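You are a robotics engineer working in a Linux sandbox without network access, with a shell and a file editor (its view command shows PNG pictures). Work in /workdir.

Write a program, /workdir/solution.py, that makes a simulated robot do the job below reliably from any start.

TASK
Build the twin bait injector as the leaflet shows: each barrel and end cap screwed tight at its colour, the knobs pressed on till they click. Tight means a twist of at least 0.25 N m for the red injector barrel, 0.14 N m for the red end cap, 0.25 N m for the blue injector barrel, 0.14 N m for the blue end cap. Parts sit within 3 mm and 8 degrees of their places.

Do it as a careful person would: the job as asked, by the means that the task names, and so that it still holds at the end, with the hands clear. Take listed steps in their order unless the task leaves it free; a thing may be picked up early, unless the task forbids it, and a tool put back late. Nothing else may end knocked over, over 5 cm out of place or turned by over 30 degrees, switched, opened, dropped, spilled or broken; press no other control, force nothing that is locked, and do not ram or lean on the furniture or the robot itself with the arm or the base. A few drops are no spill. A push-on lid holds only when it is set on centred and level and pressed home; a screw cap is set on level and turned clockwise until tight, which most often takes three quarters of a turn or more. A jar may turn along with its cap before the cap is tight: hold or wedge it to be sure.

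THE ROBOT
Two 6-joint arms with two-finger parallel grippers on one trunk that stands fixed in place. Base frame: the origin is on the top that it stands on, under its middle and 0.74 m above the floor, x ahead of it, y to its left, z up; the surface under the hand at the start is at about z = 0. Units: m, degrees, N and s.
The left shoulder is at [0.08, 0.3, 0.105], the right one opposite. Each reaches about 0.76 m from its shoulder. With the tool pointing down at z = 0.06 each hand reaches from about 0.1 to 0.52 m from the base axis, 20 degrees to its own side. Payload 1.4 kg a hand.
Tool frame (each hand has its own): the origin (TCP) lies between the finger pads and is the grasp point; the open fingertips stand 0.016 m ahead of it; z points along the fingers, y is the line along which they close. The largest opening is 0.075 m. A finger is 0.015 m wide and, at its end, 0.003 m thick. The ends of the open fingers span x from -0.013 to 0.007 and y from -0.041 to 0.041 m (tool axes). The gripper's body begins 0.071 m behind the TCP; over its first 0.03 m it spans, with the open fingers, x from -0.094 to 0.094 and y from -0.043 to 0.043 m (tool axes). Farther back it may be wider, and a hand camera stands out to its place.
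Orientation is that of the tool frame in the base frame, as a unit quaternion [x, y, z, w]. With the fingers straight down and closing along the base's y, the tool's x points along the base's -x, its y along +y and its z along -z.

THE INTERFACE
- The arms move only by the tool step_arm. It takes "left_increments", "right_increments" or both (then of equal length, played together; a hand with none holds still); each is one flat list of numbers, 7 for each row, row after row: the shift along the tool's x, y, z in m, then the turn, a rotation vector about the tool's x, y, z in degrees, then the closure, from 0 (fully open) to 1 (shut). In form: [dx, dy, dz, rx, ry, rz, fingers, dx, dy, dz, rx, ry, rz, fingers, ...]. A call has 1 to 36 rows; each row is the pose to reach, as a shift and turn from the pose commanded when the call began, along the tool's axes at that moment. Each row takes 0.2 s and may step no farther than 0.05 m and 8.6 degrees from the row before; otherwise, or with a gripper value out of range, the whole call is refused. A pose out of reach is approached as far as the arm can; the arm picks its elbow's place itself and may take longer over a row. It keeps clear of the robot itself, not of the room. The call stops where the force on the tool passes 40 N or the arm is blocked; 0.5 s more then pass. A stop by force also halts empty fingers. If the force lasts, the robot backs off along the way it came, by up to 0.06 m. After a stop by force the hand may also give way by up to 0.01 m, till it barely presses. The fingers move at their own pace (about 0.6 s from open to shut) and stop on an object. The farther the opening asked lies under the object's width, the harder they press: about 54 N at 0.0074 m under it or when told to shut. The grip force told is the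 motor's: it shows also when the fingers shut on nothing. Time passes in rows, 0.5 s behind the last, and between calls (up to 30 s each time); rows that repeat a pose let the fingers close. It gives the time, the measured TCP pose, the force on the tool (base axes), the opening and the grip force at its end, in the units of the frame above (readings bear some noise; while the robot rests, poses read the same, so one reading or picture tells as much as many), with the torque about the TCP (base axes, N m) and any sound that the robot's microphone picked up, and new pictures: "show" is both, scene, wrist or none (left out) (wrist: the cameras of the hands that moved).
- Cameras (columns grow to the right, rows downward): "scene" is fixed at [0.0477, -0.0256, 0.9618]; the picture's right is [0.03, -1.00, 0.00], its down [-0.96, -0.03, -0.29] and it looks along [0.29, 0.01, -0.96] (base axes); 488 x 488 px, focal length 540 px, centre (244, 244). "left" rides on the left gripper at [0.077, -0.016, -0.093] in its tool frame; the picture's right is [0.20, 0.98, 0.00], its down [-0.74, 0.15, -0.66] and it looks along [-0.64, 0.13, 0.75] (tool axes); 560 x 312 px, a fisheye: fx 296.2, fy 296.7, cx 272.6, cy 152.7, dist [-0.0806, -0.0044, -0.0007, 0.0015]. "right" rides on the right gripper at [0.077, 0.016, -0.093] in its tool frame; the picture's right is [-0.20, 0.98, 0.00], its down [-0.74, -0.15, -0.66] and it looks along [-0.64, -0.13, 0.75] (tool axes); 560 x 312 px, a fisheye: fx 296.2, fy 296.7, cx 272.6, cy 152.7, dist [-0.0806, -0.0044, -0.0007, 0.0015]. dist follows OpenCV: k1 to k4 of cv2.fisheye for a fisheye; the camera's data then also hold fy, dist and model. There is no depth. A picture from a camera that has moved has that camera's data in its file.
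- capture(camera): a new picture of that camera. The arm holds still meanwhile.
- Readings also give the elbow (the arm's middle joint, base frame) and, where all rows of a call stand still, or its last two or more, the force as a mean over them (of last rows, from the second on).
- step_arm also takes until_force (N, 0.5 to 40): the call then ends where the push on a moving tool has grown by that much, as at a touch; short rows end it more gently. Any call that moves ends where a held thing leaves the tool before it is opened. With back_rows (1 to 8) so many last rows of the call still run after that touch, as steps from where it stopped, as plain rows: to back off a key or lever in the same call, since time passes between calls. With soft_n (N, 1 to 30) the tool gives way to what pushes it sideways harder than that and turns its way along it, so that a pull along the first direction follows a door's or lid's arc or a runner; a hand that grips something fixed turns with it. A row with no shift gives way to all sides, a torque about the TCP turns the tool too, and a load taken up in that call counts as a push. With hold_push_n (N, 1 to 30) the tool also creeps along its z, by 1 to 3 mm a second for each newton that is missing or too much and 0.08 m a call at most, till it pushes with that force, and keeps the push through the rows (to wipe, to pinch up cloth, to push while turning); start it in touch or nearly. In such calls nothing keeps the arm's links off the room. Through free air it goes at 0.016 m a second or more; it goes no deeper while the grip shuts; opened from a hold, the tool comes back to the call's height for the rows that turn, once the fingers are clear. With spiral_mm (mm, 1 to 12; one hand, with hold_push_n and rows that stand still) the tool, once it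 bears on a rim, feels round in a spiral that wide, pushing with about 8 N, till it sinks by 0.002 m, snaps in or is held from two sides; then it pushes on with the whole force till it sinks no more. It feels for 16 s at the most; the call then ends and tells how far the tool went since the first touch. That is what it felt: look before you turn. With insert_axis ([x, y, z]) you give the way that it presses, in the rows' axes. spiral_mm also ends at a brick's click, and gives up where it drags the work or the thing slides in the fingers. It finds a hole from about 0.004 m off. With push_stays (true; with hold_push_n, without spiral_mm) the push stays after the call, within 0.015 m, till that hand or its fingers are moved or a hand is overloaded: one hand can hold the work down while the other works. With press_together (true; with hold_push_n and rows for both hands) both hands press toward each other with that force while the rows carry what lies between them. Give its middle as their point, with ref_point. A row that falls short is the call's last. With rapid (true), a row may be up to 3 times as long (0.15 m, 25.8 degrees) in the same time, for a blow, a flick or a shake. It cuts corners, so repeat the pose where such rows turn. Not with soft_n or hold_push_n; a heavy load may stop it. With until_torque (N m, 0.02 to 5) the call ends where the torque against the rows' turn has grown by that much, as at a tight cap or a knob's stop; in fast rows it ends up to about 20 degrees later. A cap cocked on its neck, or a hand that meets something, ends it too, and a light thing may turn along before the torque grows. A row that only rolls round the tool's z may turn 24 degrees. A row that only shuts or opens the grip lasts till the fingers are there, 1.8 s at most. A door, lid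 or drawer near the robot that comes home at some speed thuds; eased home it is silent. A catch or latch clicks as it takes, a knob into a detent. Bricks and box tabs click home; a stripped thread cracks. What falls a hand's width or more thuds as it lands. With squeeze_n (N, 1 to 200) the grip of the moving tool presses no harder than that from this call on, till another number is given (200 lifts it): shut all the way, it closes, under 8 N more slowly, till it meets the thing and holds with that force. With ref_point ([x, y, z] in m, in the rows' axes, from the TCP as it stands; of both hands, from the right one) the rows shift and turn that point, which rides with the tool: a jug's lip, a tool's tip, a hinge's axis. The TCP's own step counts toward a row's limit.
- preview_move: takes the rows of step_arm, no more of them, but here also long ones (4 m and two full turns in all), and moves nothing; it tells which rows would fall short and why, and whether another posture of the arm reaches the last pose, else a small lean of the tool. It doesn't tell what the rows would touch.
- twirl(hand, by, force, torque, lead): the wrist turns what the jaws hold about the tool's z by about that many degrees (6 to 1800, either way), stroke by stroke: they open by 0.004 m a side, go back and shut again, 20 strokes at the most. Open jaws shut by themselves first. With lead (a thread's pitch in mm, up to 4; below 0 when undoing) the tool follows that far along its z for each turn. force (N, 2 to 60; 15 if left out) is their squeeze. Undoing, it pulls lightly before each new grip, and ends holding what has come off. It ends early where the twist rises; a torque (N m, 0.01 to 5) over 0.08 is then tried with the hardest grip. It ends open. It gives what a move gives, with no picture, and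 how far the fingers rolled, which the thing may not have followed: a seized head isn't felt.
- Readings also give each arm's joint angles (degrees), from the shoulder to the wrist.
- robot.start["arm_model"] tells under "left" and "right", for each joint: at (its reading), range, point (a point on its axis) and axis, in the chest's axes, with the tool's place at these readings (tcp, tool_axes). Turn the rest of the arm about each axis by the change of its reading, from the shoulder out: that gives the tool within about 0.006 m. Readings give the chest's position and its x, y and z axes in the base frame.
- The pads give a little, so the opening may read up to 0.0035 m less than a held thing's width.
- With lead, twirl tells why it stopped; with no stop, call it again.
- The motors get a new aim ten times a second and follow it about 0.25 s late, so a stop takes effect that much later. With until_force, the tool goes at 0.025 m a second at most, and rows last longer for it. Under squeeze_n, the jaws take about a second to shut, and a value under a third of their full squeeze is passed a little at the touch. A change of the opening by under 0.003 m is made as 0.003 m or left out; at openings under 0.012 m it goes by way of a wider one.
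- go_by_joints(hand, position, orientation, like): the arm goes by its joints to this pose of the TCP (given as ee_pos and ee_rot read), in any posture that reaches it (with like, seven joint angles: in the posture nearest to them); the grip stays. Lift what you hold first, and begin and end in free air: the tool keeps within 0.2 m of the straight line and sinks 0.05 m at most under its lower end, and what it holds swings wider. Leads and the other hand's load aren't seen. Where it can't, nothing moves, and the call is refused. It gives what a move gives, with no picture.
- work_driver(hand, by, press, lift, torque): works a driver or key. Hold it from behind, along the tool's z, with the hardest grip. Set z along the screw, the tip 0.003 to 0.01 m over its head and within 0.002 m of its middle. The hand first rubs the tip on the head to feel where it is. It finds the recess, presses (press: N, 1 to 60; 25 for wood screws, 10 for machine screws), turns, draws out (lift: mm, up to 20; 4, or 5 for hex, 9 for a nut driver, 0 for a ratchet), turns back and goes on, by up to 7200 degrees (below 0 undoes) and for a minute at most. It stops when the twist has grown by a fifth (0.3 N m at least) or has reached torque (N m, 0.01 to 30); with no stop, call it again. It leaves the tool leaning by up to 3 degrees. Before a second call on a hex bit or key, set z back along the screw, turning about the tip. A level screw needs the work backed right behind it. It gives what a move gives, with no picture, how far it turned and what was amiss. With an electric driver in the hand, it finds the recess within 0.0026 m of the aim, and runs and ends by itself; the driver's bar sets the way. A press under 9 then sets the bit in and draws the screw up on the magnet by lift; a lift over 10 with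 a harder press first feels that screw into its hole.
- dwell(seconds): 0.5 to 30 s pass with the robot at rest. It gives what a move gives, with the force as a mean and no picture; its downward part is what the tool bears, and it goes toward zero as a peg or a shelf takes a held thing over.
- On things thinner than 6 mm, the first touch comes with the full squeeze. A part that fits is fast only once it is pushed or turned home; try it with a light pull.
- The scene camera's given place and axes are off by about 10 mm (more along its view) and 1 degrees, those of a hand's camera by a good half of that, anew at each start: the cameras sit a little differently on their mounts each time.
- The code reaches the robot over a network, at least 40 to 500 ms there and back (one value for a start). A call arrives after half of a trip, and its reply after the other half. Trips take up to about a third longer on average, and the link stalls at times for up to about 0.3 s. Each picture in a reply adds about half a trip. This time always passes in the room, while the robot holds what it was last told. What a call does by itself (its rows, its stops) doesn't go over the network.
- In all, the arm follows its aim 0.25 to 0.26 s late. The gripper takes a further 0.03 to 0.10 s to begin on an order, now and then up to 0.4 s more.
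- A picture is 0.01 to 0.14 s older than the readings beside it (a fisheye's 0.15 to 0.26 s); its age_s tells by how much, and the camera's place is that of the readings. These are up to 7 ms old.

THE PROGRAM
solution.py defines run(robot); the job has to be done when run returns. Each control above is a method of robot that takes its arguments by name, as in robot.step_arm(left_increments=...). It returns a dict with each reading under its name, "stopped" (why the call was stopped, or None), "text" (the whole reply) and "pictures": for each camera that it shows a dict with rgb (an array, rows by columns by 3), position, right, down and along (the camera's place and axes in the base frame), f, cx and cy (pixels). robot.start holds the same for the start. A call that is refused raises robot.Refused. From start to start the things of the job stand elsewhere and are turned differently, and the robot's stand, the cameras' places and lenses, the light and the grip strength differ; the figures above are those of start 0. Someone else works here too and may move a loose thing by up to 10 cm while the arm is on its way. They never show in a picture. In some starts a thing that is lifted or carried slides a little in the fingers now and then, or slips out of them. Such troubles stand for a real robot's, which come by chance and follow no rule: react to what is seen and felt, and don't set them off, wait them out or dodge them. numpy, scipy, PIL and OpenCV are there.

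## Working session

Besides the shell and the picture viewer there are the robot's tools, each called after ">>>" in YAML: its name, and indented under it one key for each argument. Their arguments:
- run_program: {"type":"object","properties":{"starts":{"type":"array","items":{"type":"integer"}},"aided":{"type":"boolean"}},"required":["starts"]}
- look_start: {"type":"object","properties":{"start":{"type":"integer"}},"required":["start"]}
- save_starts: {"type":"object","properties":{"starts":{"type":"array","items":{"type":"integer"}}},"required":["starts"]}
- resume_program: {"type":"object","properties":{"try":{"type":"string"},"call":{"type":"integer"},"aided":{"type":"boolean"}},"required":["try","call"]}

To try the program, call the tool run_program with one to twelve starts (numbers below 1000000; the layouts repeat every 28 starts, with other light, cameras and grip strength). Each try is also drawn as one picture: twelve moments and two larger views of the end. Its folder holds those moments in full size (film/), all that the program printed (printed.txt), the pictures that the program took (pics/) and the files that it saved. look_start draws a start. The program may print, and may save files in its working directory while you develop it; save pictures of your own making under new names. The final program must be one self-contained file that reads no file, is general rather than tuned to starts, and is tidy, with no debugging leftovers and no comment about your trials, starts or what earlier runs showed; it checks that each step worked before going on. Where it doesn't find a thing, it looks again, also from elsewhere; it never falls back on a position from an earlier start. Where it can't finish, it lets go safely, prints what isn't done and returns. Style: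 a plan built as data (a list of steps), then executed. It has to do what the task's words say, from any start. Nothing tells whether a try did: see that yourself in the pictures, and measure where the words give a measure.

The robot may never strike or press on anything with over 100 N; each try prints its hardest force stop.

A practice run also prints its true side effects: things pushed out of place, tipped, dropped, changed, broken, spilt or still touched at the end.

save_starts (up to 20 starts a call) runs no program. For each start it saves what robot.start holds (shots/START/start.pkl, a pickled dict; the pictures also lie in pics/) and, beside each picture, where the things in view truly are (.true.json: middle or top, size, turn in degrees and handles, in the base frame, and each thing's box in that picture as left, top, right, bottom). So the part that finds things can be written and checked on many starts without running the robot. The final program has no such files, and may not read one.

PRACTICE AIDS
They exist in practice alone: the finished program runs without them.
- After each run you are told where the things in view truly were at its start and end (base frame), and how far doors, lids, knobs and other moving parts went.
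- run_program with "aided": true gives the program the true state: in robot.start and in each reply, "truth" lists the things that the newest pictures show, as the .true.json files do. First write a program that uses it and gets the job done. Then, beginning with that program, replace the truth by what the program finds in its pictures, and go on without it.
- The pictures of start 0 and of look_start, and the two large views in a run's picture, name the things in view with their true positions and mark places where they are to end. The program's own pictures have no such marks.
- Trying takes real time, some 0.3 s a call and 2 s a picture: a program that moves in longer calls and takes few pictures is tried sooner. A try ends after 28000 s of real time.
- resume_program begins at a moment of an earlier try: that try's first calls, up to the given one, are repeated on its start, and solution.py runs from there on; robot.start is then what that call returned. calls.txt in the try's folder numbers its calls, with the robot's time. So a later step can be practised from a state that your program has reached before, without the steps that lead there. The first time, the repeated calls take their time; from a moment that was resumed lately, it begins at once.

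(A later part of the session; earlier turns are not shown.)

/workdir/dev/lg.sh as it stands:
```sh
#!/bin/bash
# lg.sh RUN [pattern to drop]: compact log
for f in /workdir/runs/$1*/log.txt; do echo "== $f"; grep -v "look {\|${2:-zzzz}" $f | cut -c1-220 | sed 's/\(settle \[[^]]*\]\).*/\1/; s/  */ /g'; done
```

```bash
cd /workdir; dev/lg.sh 036 | cut -d' ' -f2,5- | sed "s/'seal ring', //g; s/'nozzle insert', //g; s/np.float64//g; s/array//g"
```

```text
/workdir/runs/036_start24/log.txt
191 settle [-0.79 0.29 0.28]
192 settle [ 0.2 0.4 -0.6]
193 pressed [ -0.6 -1.14 -10.38]
196 check ring at blue 0.72 [0.71 0.14 0.39 0.99 1.09 0.02]
196 TRUTH [([0.229, 0.06, 0.036], 0), ([0.229, -0.008, 0.036], 0)]
197 CHECKPOINT 197 rings
202 inspect red barrel 2 0.78 0.48 [393.79 300.89 11.72] 0.12 -143.28
202 plan red barrel left 1.21 True [224.55 59.35 37. ] [ -4. 0. 60. 0. 180. 0.]
204 take red barrel 0.9 [ 0. -0. -0.] [ 0.05 -0.37 0.28]
206 settle [-0.21 -0.38 1.99]
207 settle [-0.75 -0.39 1.64]
208 settle [-0.77 -0.04 0.96]
209 gripped 32.7 29.5 32.7 [ 0.52 0. -0.97 0. 0.13 0. ]
211 held 0.79 [ 0.18 0.27 0.36 0.26 -0.53 0. ]
211 CHECKPOINT 211 fetched
216 held 0.74 [-0.43 0.1 0.06 0.08 0.08 0. ]
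217 settle [ 0.75 0.58 -2.44]
218 settle [-0.89 0.69 -1.66]
219 settle [ 0.41 0.9 -0.88]
221 settle [-0.45 0.37 -0.44]
223 held 0.76 [ 0.21 0.05 0.06 -0.04 -0.05 0. ]
224 settle [-0.25 0.25 -0.25]
225 dipped -4.97 [ 0.05 -0.04 -0.01 -0.98 0.38 -0.25]
226 lowered 5.58 [ 0.18 0.17 0.02 0.44 -0.24 -0.25]
228 TRUTH 4.94 [('red injector barrel', [0.229, 0.06, 0.085], 0)]
229 CHECKPOINT 229 barrel on
```

```bash
cd /workdir; wc -l src/*.py dev/*.py; cat src/g_arm.py
```

```text
   181 src/a_geo.py
   186 src/b_shapes.py
   210 src/c_vision.py
   155 src/d_calib.py
   122 src/e_find.py
    57 src/f_room.py
   236 src/g_arm.py
   186 src/h_parts.py
   251 src/i_bench.py
   207 src/j_grips.py
   291 src/k_skills.py
    77 dev/blockfit.py
    34 dev/blockfit2.py
    29 dev/cal1.py
    29 dev/cover.py
     9 dev/crop.py
    14 dev/crops.py
    30 dev/dims.py
     5 dev/dims2.py
    41 dev/e1.py
    14 dev/e10.py
    26 dev/e11.py
    18 dev/e12.py
    25 dev/e13.py
    23 dev/e14.py
    27 dev/e15.py
    23 dev/e16.py
    12 dev/e17.py
    41 dev/e18.py
    17 dev/e19.py
    28 dev/e2.py
    20 dev/e3.py
    20 dev/e4.py
    43 dev/e5.py
    59 dev/e6.py
    46 dev/e7.py
    27 dev/e8.py
    11 dev/e9.py
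     4 dev/ed.py
    29 dev/exp_base.py
    64 dev/fingerfit.py
    97 dev/kin0.py
    37 dev/kinfit.py
    31 dev/layouts.py
    21 dev/logwrap.py
     5 dev/mk.py
    16 dev/mont.py
    19 dev/noise.py
    38 dev/off.py
    16 dev/plot.py
    31 dev/prof.py
    64 dev/rec.py
    19 dev/stiff.py
    18 dev/tclose.py
    39 dev/tplan.py
    13 dev/tsurvey.py
    11 dev/util.py
    58 dev/vis0.py
     8 dev/vk.py
    17 dev/vpart.py
    10 dev/vs.py
  3495 total


# ---------------------------------------------------------------- moving an arm

OPEN = 75.0
STIFFNESS = np.radians([80, 80, 80, 10, 10, 10])
LAG = np.array([0.42, 1.0, 0.92, 0.72, 0.6, 0.54])
RUN_IN = np.array([0.7, 1.3, -0.7, 0.7, -0.7, 0.7])
SWINGING = np.array([True, False, False, False, True, True])
SHOULDER = np.eye(6)[1]
FINGERTIPS = np.array([0, 0, 15.0])
HIGH_POSTURES = np.array([[0, 85, 60], [-20, 100, 60], [15, 60, 70], [-25, 90, 30], [10, 70, 30]], float)


class Arm:
    """One arm, commanded by its joint angles.

    The joints are soft and have friction, so the aim that the motors hold is tracked apart from
    the reading q, and runs ahead of the wanted path by the lag that the friction causes.
    """

    def __init__(self, robot, name, calibration):
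        self.robot, self.name, self.side, self.calibration = robot, name, SIDES[name], calibration
        self.read(robot.start)
        self.aim, self.opening = self.q.copy(), OPEN
        self.trim = np.array([0.13, 0, -0.3, 0, -0.05, 0.04])
        self.held = self.grip = self.gains = self.mate = None
        self.tracked = False

    def read(self, reply):
        """Takes the joint angles from a reply, sharpened by the finer readings of tool and elbow."""
        told = {key: np.array(reply[f"{self.name}_{key}"]) for key in ("joint angles", "ee_pos", "ee_rot", "elbow")}
        q = (told["joint angles"][[0, 1, 3, 4, 5, 6]] - [0, 0, 0, 0, 90, 0]) * [-self.side, 1, 1, 1, self.side, self.side]
        tool = frame(Rotation.from_quat(told["ee_rot"]).as_matrix(), told["ee_pos"] * 1000)
        frames = chain(self.side, q + 0.01 * np.vstack([np.zeros(6), np.eye(6)]))
        misfit = np.hstack([untwist(inv(tool) @ frames[-1]) / [0.12, 0.12, 0.12, 0.06, 0.06, 0.06],
                            (frames[2][:, :3, 3] - told["elbow"] * 1000) / 0.15])
        slope = (misfit[1:] - misfit[0]) / 0.01
        self.q = q - np.linalg.solve(slope @ slope.T + np.eye(6) / 0.05 ** 2, slope @ misfit[0])
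        self.width = reply[f"{self.name}_gripper_width"] * 1000
        self.force, self.reply = reply[f"{self.name}_grasp_force"], reply

    @property
    def tool(self):
        return self.calibration.tool(self.name, self.q, self.aim - self.q)

    def joints(self, tool):
        return self.calibration.joints(self.name, tool)

    def play(self, aims, **options):
        """Sends joint aims, a fifth of a second apart; steps that are too long are split."""
        rows, last = [], self.aim
        for aim in aims:
            step = untwist(inv(forward(self.side, last)) @ forward(self.side, aim))
            count = int(max(norm(step[:3]) / 44, norm(step[3:]) / 8, np.abs(aim - last).max() / 12)) + 1
            rows += [last + (aim - last) * (k + 1) / count for k in range(count)]
            last = aim
        for first in range(0, len(rows), 36):
            batch = np.array(rows[first:first + 36])
            steps = untwist(inv(forward(self.side, self.aim)) @ forward(self.side, batch)) / [1000, 1000, 1000, 1, 1, 1]
            increments = np.column_stack([steps, np.full(len(batch), 1 - self.opening / OPEN)])
            self.read(self.robot.step_arm(**{f"{self.name}_increments": increments.ravel().tolist()}, **options))
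            self.aim = batch[-1]
            if self.reply["stopped"]:
                self.lose_track(self.reply)
                raise (Slip if "left the tool" in self.reply["stopped"] else Failure)(self.reply["stopped"])

    def lose_track(self, reply):
        """After a stop the motors of both arms aim at about where they are."""
        for arm in (self, self.mate):
            arm.read(reply)
            arm.aim, arm.tracked = arm.q.copy(), False

    def retrack(self):
        """Makes the motors' aim known again by a short move in free air."""
        tool = forward(self.side, self.aim)
        self.read(self.robot.go_by_joints(hand=self.name, position=(tool[:3, 3] / 1000).tolist(),
                                          orientation=Rotation.from_matrix(tool[:3, :3]).as_quat().tolist()))
        self.tracked = True

    def jaws(self, opening, squeeze=None):
        self.opening = float(np.clip(opening, 0, OPEN))
        for _ in range(4):
            with suppress(Slip):
                return self.play([self.aim] * 2, **({"squeeze_n": squeeze} if squeeze else {}))
            log("   (jaws slip)", self.width)

    def loading(self, q, force, torque=(0, 0, 0), point=(0, 0, 8)):
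        """The extra aim that makes the arm exert a torque, and a force at a point of the tool's frame."""
        q = q + self.calibration.joint_error(self.name, q, 0.0, self.calibration.state)
        point = apply(forward(self.side, q), point)
        return joint_torques(self.side, q, point, np.asarray(force, float), np.asarray(torque, float)) / STIFFNESS

    def lead(self, path):
        """The aims that drag the joints along a path against their friction."""
        aims, reached, sense = [], self.q.copy(), np.zeros(6)
        for q, ahead in zip(path, list(path[1:]) + [path[-1]]):
            moving = np.abs(ahead - reached) > 0.12
            sense = np.where(moving, np.sign(ahead - reached), sense)
            reached = np.where(moving, ahead, reached)
            aims.append(q + sense * LAG)
        return np.array(aims)

    def follow(self, path, rest=4, force=(0, 0, 0), torque=(0, 0, 0)):
        """Moves through joint readings while it exerts a force and a torque, and comes to rest."""
        if not len(path) or not np.all(joint_room(np.array(path)) > 0):
            raise NoWay(f"out of the {self.name} arm's reach")
        aims = list(self.lead(path) + self.loading(np.array(path), force, torque))
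        self.play(aims + aims[-1:] * rest)

    def line(self, tool, step=8.0):
        """Joint readings along the straight line to a tool pose, slower toward its end."""
        start = self.tool
        spin = untwist(inv(start) @ tool)[3:]
        count = int(max(norm(tool[:3, 3] - start[:3, 3]) / step, norm(spin) * 1.6 / step)) + 2
        share = np.sin(np.linspace(0, 1.35, count + 1)[1:, None]) / np.sin(1.35)
        poses = start @ twist(share * [0, 0, 0, *spin])
        poses[:, :3, 3] += share * (tool[:3, 3] - start[:3, 3])
        return self.joints(poses)

    def glide(self, tool, step=8.0, rest=4, push=0.0):
        self.follow(self.line(tool, step), rest, -push * UP)

    def arc(self, point):
        """How a point of the tool's frame moves for one degree of the shoulder alone."""
        shoulder = chain(self.side, self.q)[1]
        return np.radians(np.cross(shoulder[:3, 1], apply(self.tool, point) - shoulder[:3, 3]))

    def settle(self, tool, within, tries, above=0.0, point=FINGERTIPS):
        """Comes to rest so far above a pose that the shoulder alone can lower a point to its place in it.

        The joints stick and slip, but end alike if each takes the same short run. That run is
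        repeated, by the joints that are off, until the point is within the given distance.
        """
        goal, running = self.joints(tool) + SHOULDER * above / self.arc(point)[2], np.ones(6, bool)
        if not joint_room(np.array([goal, goal - RUN_IN])).min() > 0:
            raise NoWay(f"out of the {self.name} arm's reach")
        for _ in range(tries):
            lag = np.sign(RUN_IN) * LAG
            back, end = goal - RUN_IN - lag, goal + lag + self.trim
            rows = [np.where(SHOULDER, back, self.q), back, back, back, *np.linspace(end - RUN_IN, end, 4), *[end] * 4]
            self.play(np.where(running, rows, self.aim))
            self.trim = np.clip(self.trim + 0.4 * running * (goal - self.joints(self.tool)), -0.5, 0.5)
            error, arc = apply(self.tool, point) - apply(tool, point), self.arc(point)
            outward, across, _ = apply(rz(-self.q[0]), error - arc * error[2] / arc[2])
            log("  settle", np.array([outward, across, error[2] - above]), self.trim)
            running = np.where(SWINGING, abs(across) > within, abs(outward) > within or abs(error[2] - above) > 1.3)
            if not running.any():
                return

    def dip(self, depth, point=FINGERTIPS):
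        """Lowers a point by the shoulder alone, with the other joints braced for a light touch."""
        braced = np.where(SWINGING, self.aim, self.q + self.loading(self.q, -2.5 * UP))
        aims = [np.where(SHOULDER, self.q + LAG - share * depth / self.arc(point)[2], braced) for share in (0.3, 0.65, 1)]
        self.play(aims + aims[-1:] * 4)

    def hoist(self, height):
        """Lifts the fingertips a little by the shoulder alone."""
        self.play([np.where(SHOULDER, self.q - LAG + height / self.arc(FINGERTIPS)[2], self.aim)] * 4)

    def raised(self, tool, rise):
        """The pose so much higher, leaning outward as far as the arm needs to reach it."""
        outward = rz(heading(tool[:3, 3] - [60, 300 * self.side, 0]))
        pivot = shift(*tool[:3, 3]) @ outward
        poses = shift(z=rise) @ pivot @ ry(-np.arange(0, 60, 2.0)) @ inv(pivot) @ tool
        room = joint_room(self.joints(poses))
        return poses[np.argmax(np.minimum(room, 2.5))]

    def rise(self, height, step=10.0, rest=0):
        """Goes straight up to a height of the tool, leaning outward where it has to."""
        tool = self.tool
        rises = np.linspace(0, height - tool[2, 3], int(max(height - tool[2, 3], 0) / step) + 3)[1:]
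        if rises[-1] > 1:
            path = self.joints(np.array([self.raised(tool, rise) for rise in rises]))
            self.follow(path[np.cumprod(joint_room(path) > 0) > 0], rest)

    def cloud(self, opening=None):
        """Points on the hand and on what it holds, in the tool's frame."""
        points = hand_cloud(self.side, self.width if opening is None else opening)
        return np.vstack([points, apply(self.grip, self.held.kind.skin)]) if self.held else points

    def hand(self):
        """The shapes of the hand, for what they hide from the other camera."""
        return [(BODIES[self.side], self.tool)] + fingers_at(self.tool, self.width)

    def keep_out(self):
        """The space around and above this arm that the other arm stays out of."""
        frames = chain(self.side, self.q)
        return [(shape, shift(z=500) @ frames[link]) for link, shape in KEEP_OUT.items()]

    def room(self, q, cloud, obstacles, headroom):
        """The sideways room of hand and arm at each of these joint readings."""
        hand = obstacles.clearance(apply(self.calibration.tool(self.name, q), cloud), headroom)
        return np.minimum(hand, obstacles.clearance(link_cloud(self.side, q), 10))

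    def route(self, goal, obstacles):
        """Joint readings that lead to the goal through free air, by way of raised postures if need be."""
        def high(q, posture, share):
            return q + share * (np.array([q[0], *posture, q[4] / 2, q[5]]) - q)

        cloud, ends = self.cloud(), np.array([self.q, goal])
        routes = [[]] + [[high(ends.mean(0), posture, share)] for posture in HIGH_POSTURES for share in (0.3, 0.6, 1)]
        routes += [[high(ends[0], posture, first), high(ends[1], posture, second)] for posture in HIGH_POSTURES
                   for first in (0.3, 0.6, 1) for second in (0.3, 0.6, 1)]
        paths = sorted((self.paced([ends[0], *vias, ends[1]]) for vias in routes), key=len)
        for headroom, margin in ((22, 16), (12, 11), (6, 7), (3, 4)):
            for path in paths:
                dense = np.concatenate([np.linspace(a, b, 3)[1:] for a, b in zip([self.q, *path], path)])
                places = forward(self.side, dense)[:, :3, 3]
                out = np.minimum(*(norm(places - places[k]) + 2 * norm(dense - dense[k]) for k in (0, -1)))
                care = ramp(out, 10, 70)
                room = self.room(dense, cloud, obstacles, (headroom * care)[:, None])
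                if np.all(room >= margin * care - 0.5) and np.all(joint_room(dense) > -1):
                    return path
        raise NoWay(f"no free way for the {self.name} arm")

    def paced(self, vias):
        """Rows through the via points that start and end gently."""
        fine = np.concatenate([np.linspace(a, b, 21)[1:] for a, b in zip(vias, vias[1:])])
        fine = np.vstack([vias[0], fine])
        poses = forward(self.side, fine)
        steps = untwist(inv(poses[:-1]) @ poses[1:])
        effort = np.max([norm(steps[:, :3]) / 40, norm(steps[:, 3:]) / 7.4, np.abs(np.diff(fine, axis=0)).max(1) / 10], 0)
        effort = np.concatenate([[0], np.cumsum(effort + 1e-6)])
        pace = np.ones(int(effort[-1] + 2.5))
        pace[0], pace[-2:] = 0.5, (0.6, 0.25)
        marks = np.cumsum(pace) / pace.sum() * effort[-1]
        return np.column_stack([np.interp(marks, effort, column) for column in fine.T])

    def travel(self, goal, obstacles, rest=4):
        path = self.route(goal, obstacles)
        self.follow(np.clip(path, LOWER + 0.01, UPPER - 0.01), rest)

    def picture(self):
        picture = self.robot.capture(camera=self.name)["pictures"][self.name]
        return Shot(picture, self.name, self.aim, self.width, np.ones(3) if self.gains is None else self.gains)
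```

```bash
cd /workdir; cat src/k_skills.py; cat dev/e17.py; cat dev/rec.py
```

```text
# ---------------------------------------------------------------- handling

BLOCK_WEIGHT, BLOCK_WIDTH = 11.0, 48.5
BLOCK_SKIN = skin(BLOCK.solids[:2], 8.0)
BLOCK_GRIPS = np.array([shift(17, 0, 28) @ DOWN, shift(-17, 0, 28) @ DOWN @ rz(180)])


def block_is_handy(x, y, yaw):
    return 165 < x < 300 and abs(y) < 60 and abs(abs(wrap(yaw)) - 90) < 30


def between_fingers(grip, kind):
    """The grip once the closing fingers have centred the part and squared it to their faces."""
    middle = apply(grip, kind.shape.centre)
    axis = unit(grip[:3, 2] * [1, 0, 1])
    across = np.array([0, 1 if kind.round else np.sign(grip[1, 1]), 0])
    return frame(np.transpose([np.cross(across, axis), across, axis]), middle * [1, 0, 1]) @ shift(*-kind.shape.centre)


class Descent:
    """The line along which a held part goes down to its seat, in the spin of a given pose."""

    def __init__(self, bench, arm, pose):
        self.bench, self.arm, self.part = bench, arm, arm.held
        self.spin = inv(self.seat) @ pose
        self.spin[2, 3] = 0

    @property
    def seat(self):
        return self.bench.block @ self.part.seat

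    @property
    def height(self):
        return (inv(self.seat) @ self.arm.tool @ self.arm.grip)[2, 3]

    def tool(self, height):
        return self.seat @ shift(z=height) @ self.spin @ inv(self.arm.grip)

    def settle(self, height, within, tries, above):
        self.arm.settle(self.tool(height), within, tries, above, self.arm.grip[:3, 3])


class Builder:
    """The skills that the plan's steps call on."""

    def __init__(self, robot):
        self.robot, self.bench = robot, Bench(robot)

    def look_around(self):
        self.bench.wake()
        self.bench.survey()

    def block_moves(self):
        """Ways to carry the block to a handy place with room around it, the best first."""
        bench = self.bench
        obstacles, start = bench.obstacles("block"), bench.calibration.pose_of("block")
        goals = np.array([(x, y, yaw) for x in range(180, 290, 15) for y in range(-45, 46, 15)
                          for yaw in (-108, -90, -72, 72, 90, 108)], float)
        poses = shift(*goals[:, :2].T) @ rz(goals[:, 2])
        room = cv2.distanceTransform((obstacles.height(GRID) < 1).astype(np.uint8), cv2.DIST_L2, 5) * CELL
        cells = ((apply(poses, BLOCK_SKIN)[..., :2] - CORNER) // CELL).astype(int)
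        room = room[cells[..., 0], cells[..., 1]].min(1)
        turns = wrap(goals[:, 2] - start[2])
        merits = (np.minimum(room, 70) / 10 - np.abs(goals[:, 0] - 225) / 40 - np.abs(goals[:, 1]) / 30
                  - np.abs(np.abs(goals[:, 2]) - 90) / 30 - np.abs(turns) / 90 - (goals[:, 2] > 0))
        order = np.argsort(-merits)
        for k in order[room[order] > 12][:60]:
            for height in (24, 45, 70):
                share = np.linspace(0, 1, int(max(norm(goals[k, :2] - start[:2]) / 12, abs(turns[k]) / 5)) + 4)
                share = (1 - np.cos(np.pi * share)) / 2
                x, y, yaw = (start + np.outer(share, [*goals[k, :2] - start[:2], turns[k]])).T
                way = shift(x, y, height) @ rz(yaw)
                if obstacles.clearance(apply(way, BLOCK_SKIN), 14).min() < 7:
                    continue
                for arm in bench.arms_for(start):
                    for grip in BLOCK_GRIPS:
                        q = arm.joints(np.concatenate([[bench.block], way, [poses[k]]]) @ grip)
                        if (joint_room(q).min() > 4 and q[:, 2].min() > 28
                                and arm.room(q, hand_cloud(arm.side, 66), obstacles, 8).min() >= 7):
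                            yield arm, grip, inv(bench.block) @ way, goals[k]

    def bring_block(self):
        """Sets the block down where both arms can work on it."""
        bench, calibration = self.bench, self.bench.calibration
        while not block_is_handy(*calibration.pose_of("block")):
            arm, grip, way, goal = next(self.block_moves(), [None] * 4)
            if arm is None:
                raise NoWay("no way to move the block was found")
            log("block", arm.name, calibration.pose_of("block"), goal, way[0, 2, 3])
            bench.use(arm).opening = 66
            arm.travel(arm.joints(shift(z=60) @ bench.block @ grip), bench.obstacles())
            self.watch_block(arm)
            arm.glide(shift(z=6) @ bench.block @ grip, rest=0)
            arm.settle(bench.block @ grip, 1.5, 2)
            arm.jaws(0, 200)
            if abs(arm.width - BLOCK_WIDTH) > 5:
                raise Failure("the block was not gripped")
            tools = bench.block @ way @ grip
            lift = shift(z=np.linspace(-way[0, 2, 3], 0, 8))
            carried = np.concatenate([lift @ tools[0], tools, lift[::-1] @ tools[-1], np.repeat(lift[:1] @ tools[-1], 4, 0)])
            bearing = np.interp(np.arange(len(carried)), [-1, 3, len(carried) - 6, len(carried) - 1], [0, 1, 1, 0])
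            calibration.set_landmark("block", *goal, (6, 6, 4))
            arm.follow(arm.joints(carried), force=BLOCK_WEIGHT * np.outer(bearing, UP))
            log("  set down", untwist(inv(shift(*goal[:2]) @ rz(goal[2]) @ grip) @ arm.tool))
            arm.jaws(66)
            arm.rise(90, rest=4)
            self.watch_block(arm)

    def watch_block(self, arm):
        """Takes a picture in which the block has to be where it is thought to be."""
        shot = self.bench.look(arm)
        if shot.shares.get((shot, "block"), 0) < 0.55:
            raise Failure("the block is not where it was")
        return shot

    def take(self, part, transfer):
        bench, kind, arm = self.bench, part.kind, self.bench.use(transfer.arm)
        tool, planned, arm.opening = transfer.start @ inv(transfer.grip), part.pose, transfer.opening
        top = apply(part.pose, kind.rim)[:, 2].max()
        arm.travel(arm.joints(arm.raised(tool, max(top + 32 - tool[2, 3], 30))), bench.obstacles())
        if not bench.confirm(part, [bench.look(arm)], (2, 2, 0.8, 1, 1, 2), (6, 3, 2, 1.5)):
            raise Failure(f"the {part.name} is not where it was")
        part.pose = kind.levelled(part.pose)
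        log("take", part.name, part.score, untwist(kind.motion(planned, part.pose))[3:], part.centre - apply(planned, kind.shape.centre))
        tool = kind.motion(planned, part.pose) @ tool
        (self.pinch_wall if kind.name == "ring" else self.grasp)(arm, part, tool)
        log("  gripped", arm.width, arm.force, transfer.width, untwist(inv(transfer.grip) @ arm.grip))
        if not -5 < arm.width - transfer.width < 3 or arm.force < 1:
            raise Failure(f"the {part.name} was not gripped")
        arm.held, part.fitted = part, None
        if kind.name == "ring":
            arm.hoist(4)
        arm.rise(arm.tool[2, 3] + 35, step=6, rest=4)
        self.watch_held(arm, [bench.look(arm)])

    def grasp(self, arm, part, tool):
        arm.glide(shift(z=6) @ tool, step=6, rest=0)
        arm.settle(tool, 1.0, 4)
        arm.grip = between_fingers(inv(arm.tool) @ part.pose, part.kind)
        arm.jaws(0, HANDLING[part.kind.name].squeeze)

    def pinch_wall(self, arm, part, tool):
        """Lowers the fingers astride a ring's wall till they touch down, and closes them on it."""
        arm.glide(shift(z=9) @ tool, step=6, rest=0)
        arm.settle(tool, 0.7, 6, 3)
        arm.dip(5.5)
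        arm.grip = inv(tool) @ part.pose
        arm.jaws(RING_WALL - 2.1, HANDLING["ring"].squeeze)

    def watch_held(self, arm, shots):
        """Measures how the held part sits in the fingers."""
        part, tool = arm.held, arm.tool
        doubt = (1.5, 0.7, 2, 4, 4, 0.5) if part.kind.name == "ring" else (1.3, 0.5, 1.3, 0.5, 2.5, 0.5)
        pose, share = refit_pose(part.kind.shape, tool @ arm.grip, shots, self.bench.things(part) + arm.hand(), doubt, tool[:3, :3])
        log("  held", share, untwist(inv(arm.grip) @ inv(tool) @ pose))
        if share < 0.4:
            raise Failure(f"the {part.name} is not seen in the fingers")
        part.pose, arm.grip = pose, inv(tool) @ pose

    def carry(self, arm, station):
        """Brings the held part over a station; gives the pose for it there and the opening to let it go with."""
        width = arm.width + 1
        for higher in (0, 2, 4):
            raised = station.moved_to(shift(z=higher) @ station.pose)
            _, pose, opening = raised.best(arm.grip, width, raised.promise(arm.grip[None], np.array([width]))[0], 0.3)
            if pose is not None:
                hover = shift(z=station.rise - higher) @ pose @ inv(arm.grip)
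                arm.travel(arm.joints(arm.raised(hover, 15)), station.obstacles, rest=0)
                arm.glide(hover, step=5)
                return pose, opening
        raise NoWay(f"the {arm.held.name} cannot be set down with this grip")

    def let_go(self, arm, opening):
        part, part.pose = arm.held, arm.tool @ arm.grip
        arm.jaws(opening)
        arm.held = None
        arm.rise(max(arm.tool[2, 3], apply(part.pose, part.kind.rim)[:, 2].max()) + 32, step=6, rest=4)

    def set_down(self, arm, station):
        pose, opening = self.carry(arm, station)
        self.watch_held(arm, [self.bench.look(arm)])
        arm.glide(shift(z=6) @ pose @ inv(arm.grip), step=5)
        arm.glide(shift(z=-1.5) @ pose @ inv(arm.grip), step=2)
        self.let_go(arm, opening)

    def sight(self, arm, part, point=None):
        """Pictures of a part at the block from both hands, brought in line with the parts that it goes onto.

        With a point, the free hand first finds a place from which it sees that point.
        """
        bench, watcher = self.bench, arm.mate
        guides = [bench.parts[name] for name in part.guides]
        shots = [bench.look(arm)]
        shots.append(bench.look(watcher) if point is None else bench.view(watcher, point, 190, shots, [part, *guides], 65))
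        if all(shot.shares.get((shot, "block"), 0) < 0.55 for shot in shots):
            raise Failure("the block is not where it was")
        for shot in shots if guides else ():
            fits = [fit_pose(guide.kind.shape, guide.pose, [shot], bench.things(guide) + arm.hand(),
                             (0.8, 0.8, 0.5, 0.2, 0.2, 0.1), (3, 2, 1.5), slack=0.01) for guide in guides]
            errors = [pose[:3, 3] - guide.pose[:3, 3] for guide, (pose, share) in zip(guides, fits) if share > 0.4]
            log("  guides", [share for _, share in fits], errors)
            if errors:
                shot.settle(*shift(*-np.mean(errors, 0)) @ np.array([shot.tool, shot.camera]))
        return shots

    def line_up(self, arm, station):
        """Brings the held part over its seat and measures its grip; gives the descent and the opening to let go with."""
        part = arm.held
        pose, opening = self.carry(arm, station)
        descent = Descent(self.bench, arm, pose)
        self.watch_held(arm, self.sight(arm, part, apply(descent.seat, [0, 0, HANDLING[part.kind.name].entry + 8])))
        return descent, opening

    def insert(self, descent):
        """Lowers the held part by sight; where it lands on a rim, it tries again."""
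        arm, part = descent.arm, descent.part
        handling = HANDLING[part.kind.name]
        if handling.entry > handling.gate:
            descent.settle(handling.entry, 1.5, 3, 4)
        arm.glide(descent.tool(handling.gate + 8), step=4, rest=0)
        for attempt in range(10):
            descent.settle(handling.gate, 1.0, 1, 3.5)
            self.watch_held(arm, self.sight(arm, part))
            descent.settle(handling.gate, 0.45 * handling.play, 7, 3.5)
            arm.dip(descent.height - handling.gate + 5, arm.grip[:3, 3])
            log("  dipped", descent.height - handling.gate, untwist(inv(descent.tool(descent.height)) @ arm.tool))
            if descent.height < handling.gate - 2.5:
                arm.glide(descent.tool(handling.drop), step=3, push=1)
                log("  lowered", descent.height - handling.drop, untwist(inv(descent.tool(descent.height)) @ arm.tool))
                return
            self.bench.calibration.loosen("block", (0.3, 0.3, 0.2))
        raise Failure(f"the {part.name} does not go into its place")

    def hang(self, descent):
        """Centres a ring over its boss, as low as the finger inside it clears the insert."""
        arm = descent.arm

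        def lowest():
            return INSERT_TOP + 2.8 - apply(descent.tool(0), FINGERTIPS)[2]

        arm.glide(descent.tool(lowest() + 7), step=4, rest=0)
        descent.settle(lowest() + 2, 1.0, 1, 0)
        self.watch_held(arm, self.sight(arm, descent.part))
        descent.settle(lowest(), 0.4, 9, 0)

    def check_seat(self, part, arm):
        bench = self.bench
        bench.calibration.loosen("block", (0.5, 0.5, 0.3))
        part.pose = bench.block @ part.seat
        shots = self.sight(arm, part)
        pose, share = refit_pose(part.kind.shape, part.pose, shots, bench.things(part) + arm.hand(), (0.7, 0.7, 2, 2, 2, 1))
        part.pose, part.fitted = pose, inv(bench.block) @ pose
        log("check", part.name, share, untwist(inv(part.seat) @ part.fitted))

    def press_ring(self, arm, part):
        """Pushes a ring that sits askew on its boss down, with the fingers astride the boss."""
        bench = self.bench
        axis = (bench.block @ part.seat)[:2, 3]
        tools = shift(*axis, BOSS_TOP + 17) @ rz(heading(part.pose[:3, 2]) + np.array([90, -90, 60, -60, 120, -120])) @ DOWN
        tool = tools[np.argmax(joint_room(arm.joints(tools)) > 4)]
        arm.opening = 28
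        arm.travel(arm.joints(shift(z=20) @ tool), bench.obstacles(part))
        bench.look(arm)
        arm.settle(tool, 0.6, 6, 8)
        arm.glide(shift(z=BODY_TOP + 4 - BOSS_TOP) @ tool, step=2, push=1.5)
        log("   pressed", (arm.tool - tool)[:3, 3])
        arm.rise(INSERT_TOP + 35, step=6, rest=4)

    def fetch(self, name):
        """Gets a part into a hand in a grip that serves to fit it; gives the transfer."""
        part = self.bench.parts[name]
        for _ in range(5):
            self.bench.locate(part)
            transfer = plan_transfer(self.bench, part)
            log("plan", name, transfer.arm.name, transfer.merit, transfer.sink.watch, transfer.sink.pose[:3, 3], untwist(transfer.grip))
            self.take(part, transfer)
            if transfer.sink.watch:
                return transfer
            self.set_down(transfer.arm, transfer.sink)
        raise Failure(f"the {name} could not be turned the right way")

    def fit(self, name):
        transfer = self.fetch(name)
        arm, part = transfer.arm, transfer.arm.held
        descent, opening = self.line_up(arm, transfer.sink)
        (self.hang if part.kind.name == "ring" else self.insert)(descent)
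        self.let_go(arm, opening)
        self.check_seat(part, arm)
        self.bench.use(arm)
def run(robot):
    B, b = resumed(robot, '035_start24', 188)
    try:
        p = b.parts['ring at blue']; a = b.arms['right']
        for k in range(3):
            B.press_ring(a, p); B.check_seat(p, a); log('TRUTH', truth_of('ring'))
            if p.pose[2, 3] < 35: break
        b.use(a); checkpoint(B, 'rings')
        t = B.fetch('red barrel'); checkpoint(B, 'fetched'); d, op = B.line_up(t.arm, t.sink); B.insert(d)
        t.arm.glide(d.tool(-3), step=2, push=2); b.look(t.arm); log('TRUTH', d.height, truth_of('red inj')); b.use(t.arm); checkpoint(B, 'barrel on')
    except Exception: log(traceback.format_exc())
    save_shots(b)


# ---- development only: logging
import pickle, time, traceback
np.set_printoptions(precision=2, suppress=True, linewidth=200)
_logf = None
class Rec:
    def __init__(s, r): s.r, s.start, s.Refused, s.n, s.t, s.truth = r, r.start, r.Refused, 0, r.start['time'], {}
    def __getattr__(s, name):
        def call(**kw):
            o = getattr(s.r, name)(**kw); s.n += 1; s.t = o.get('time', s.t); s.last = o
            return o
        return call
REC = None; SHOTS = []
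def log(*a):
    global _logf
    if _logf is None: _logf = open('log.txt', 'w')
    print('%4d %5.0f %4.0f' % (REC.n, REC.t, time.process_time()), *[np.round(x, 2) if isinstance(x, (float, np.floating)) else x for x in a], file=_logf, flush=True)
_picture = Arm.picture
def _pic(self):
    s = _picture(self); s.truth = REC.last.get('truth'); s.n = REC.n; s.tag = TAG[0]; s.raw = REC.last['pictures'][self.name]['rgb']; s.gains = self.gains; SHOTS.append(s); return s
Arm.picture = _pic
TAG = ['']
def save_shots(bench, extra=None):
    L = []
    for s in SHOTS:
        d = {k: v for k, v in s.__dict__.items() if k not in ('rgb', 'layers', 'floors', 'shares')}; d['gains'] = bench.arms[s.name].gains; L.append(d)
    c = bench.calibration
    pickle.dump(dict(shots=L, cal=(c.state, c.covariance, c.known), fixed=[p for _, p in bench.fixed], extra=extra), open('shots.pkl', 'wb'))
import os, copyreg
def _strip(s):
    d = {k: v for k, v in s.__dict__.items() if k not in ('rgb', 'layers', 'floors', 'shares', 'mask')}; return _unstrip, (d,)
def _unstrip(d):
    s = Shot.__new__(Shot); s.__dict__.update(d); s.rgb = (s.raw * (1 if s.gains is None else s.gains)).astype(np.float32); s.layers = {}; s.floors = {}; s.mask = None; return s
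def checkpoint(B, label):
    b = B.bench; c = b.calibration
    arms = {n: {k: (v.name if k == 'held' and v else v) for k, v in a.__dict__.items() if k not in ('robot', 'calibration', 'reply', 'mate')} for n, a in b.arms.items()}
    parts = {n: {k: v for k, v in p.__dict__.items() if k not in ('kind', 'seat', 'home')} for n, p in b.parts.items()}
    pickle.dump(dict(cal=(c.state, c.covariance, c.known), arms=arms, parts=parts, fixed=b.fixed[-1][1], clutter=b.clutter.astype(np.float16)), open('ck_%d.pkl' % REC.n, 'wb'))
    log('CHECKPOINT', REC.n, label)
def restore(B, run, n):
    import glob
    D = pickle.load(open(glob.glob('/workdir/runs/%s*/ck_%d.pkl' % (run, n))[0], 'rb')); b = B.bench; c = b.calibration; REC.n = n
    c.state, c.covariance, c.known = D['cal']; b.fixed = [(MAST, np.eye(4)), (LEAFLET, D['fixed'])]; b.clutter = D['clutter'].astype(np.float32)
    for k, d in D['parts'].items(): b.parts[k].__dict__.update(d)
    for k, d in D['arms'].items():
        b.arms[k].__dict__.update(d); b.arms[k].held = b.parts[d['held']] if d['held'] else None
def truth_of(name):
    return [(t['name'], t['centre'], t['tilt']) for t in SHOTS[-1].truth or [] if name in t['name'] and 'size' in t]
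MOVES = []
_play = Arm.play
def _pl(self, aims, **o):
    q0, a0, t0 = self.q.copy(), self.aim.copy(), REC.t; _play(self, aims, **o)
    MOVES.append(dict(name=self.name, q0=q0, a0=a0, t0=t0, aims=np.array(aims), q=self.q.copy(), t=REC.t, n=REC.n, tag=TAG[0], F=np.array(self.reply[self.name + '_force'] + self.reply[self.name + '_ft_torque'])))
Arm.play = _pl
def save_moves(): pickle.dump(MOVES, open('moves.pkl', 'wb'))
def resumed(robot, run, n):
    global REC
    REC = Rec(robot); B = Builder(REC); restore(B, run, n)
    for a in B.bench.arms.values(): a.read(robot.start)
    return B, B.bench
def T(f, *x, **k):
    try: f(*x, **k); return True
    except Failure as e: log('   STOP', str(e)[:75])
```

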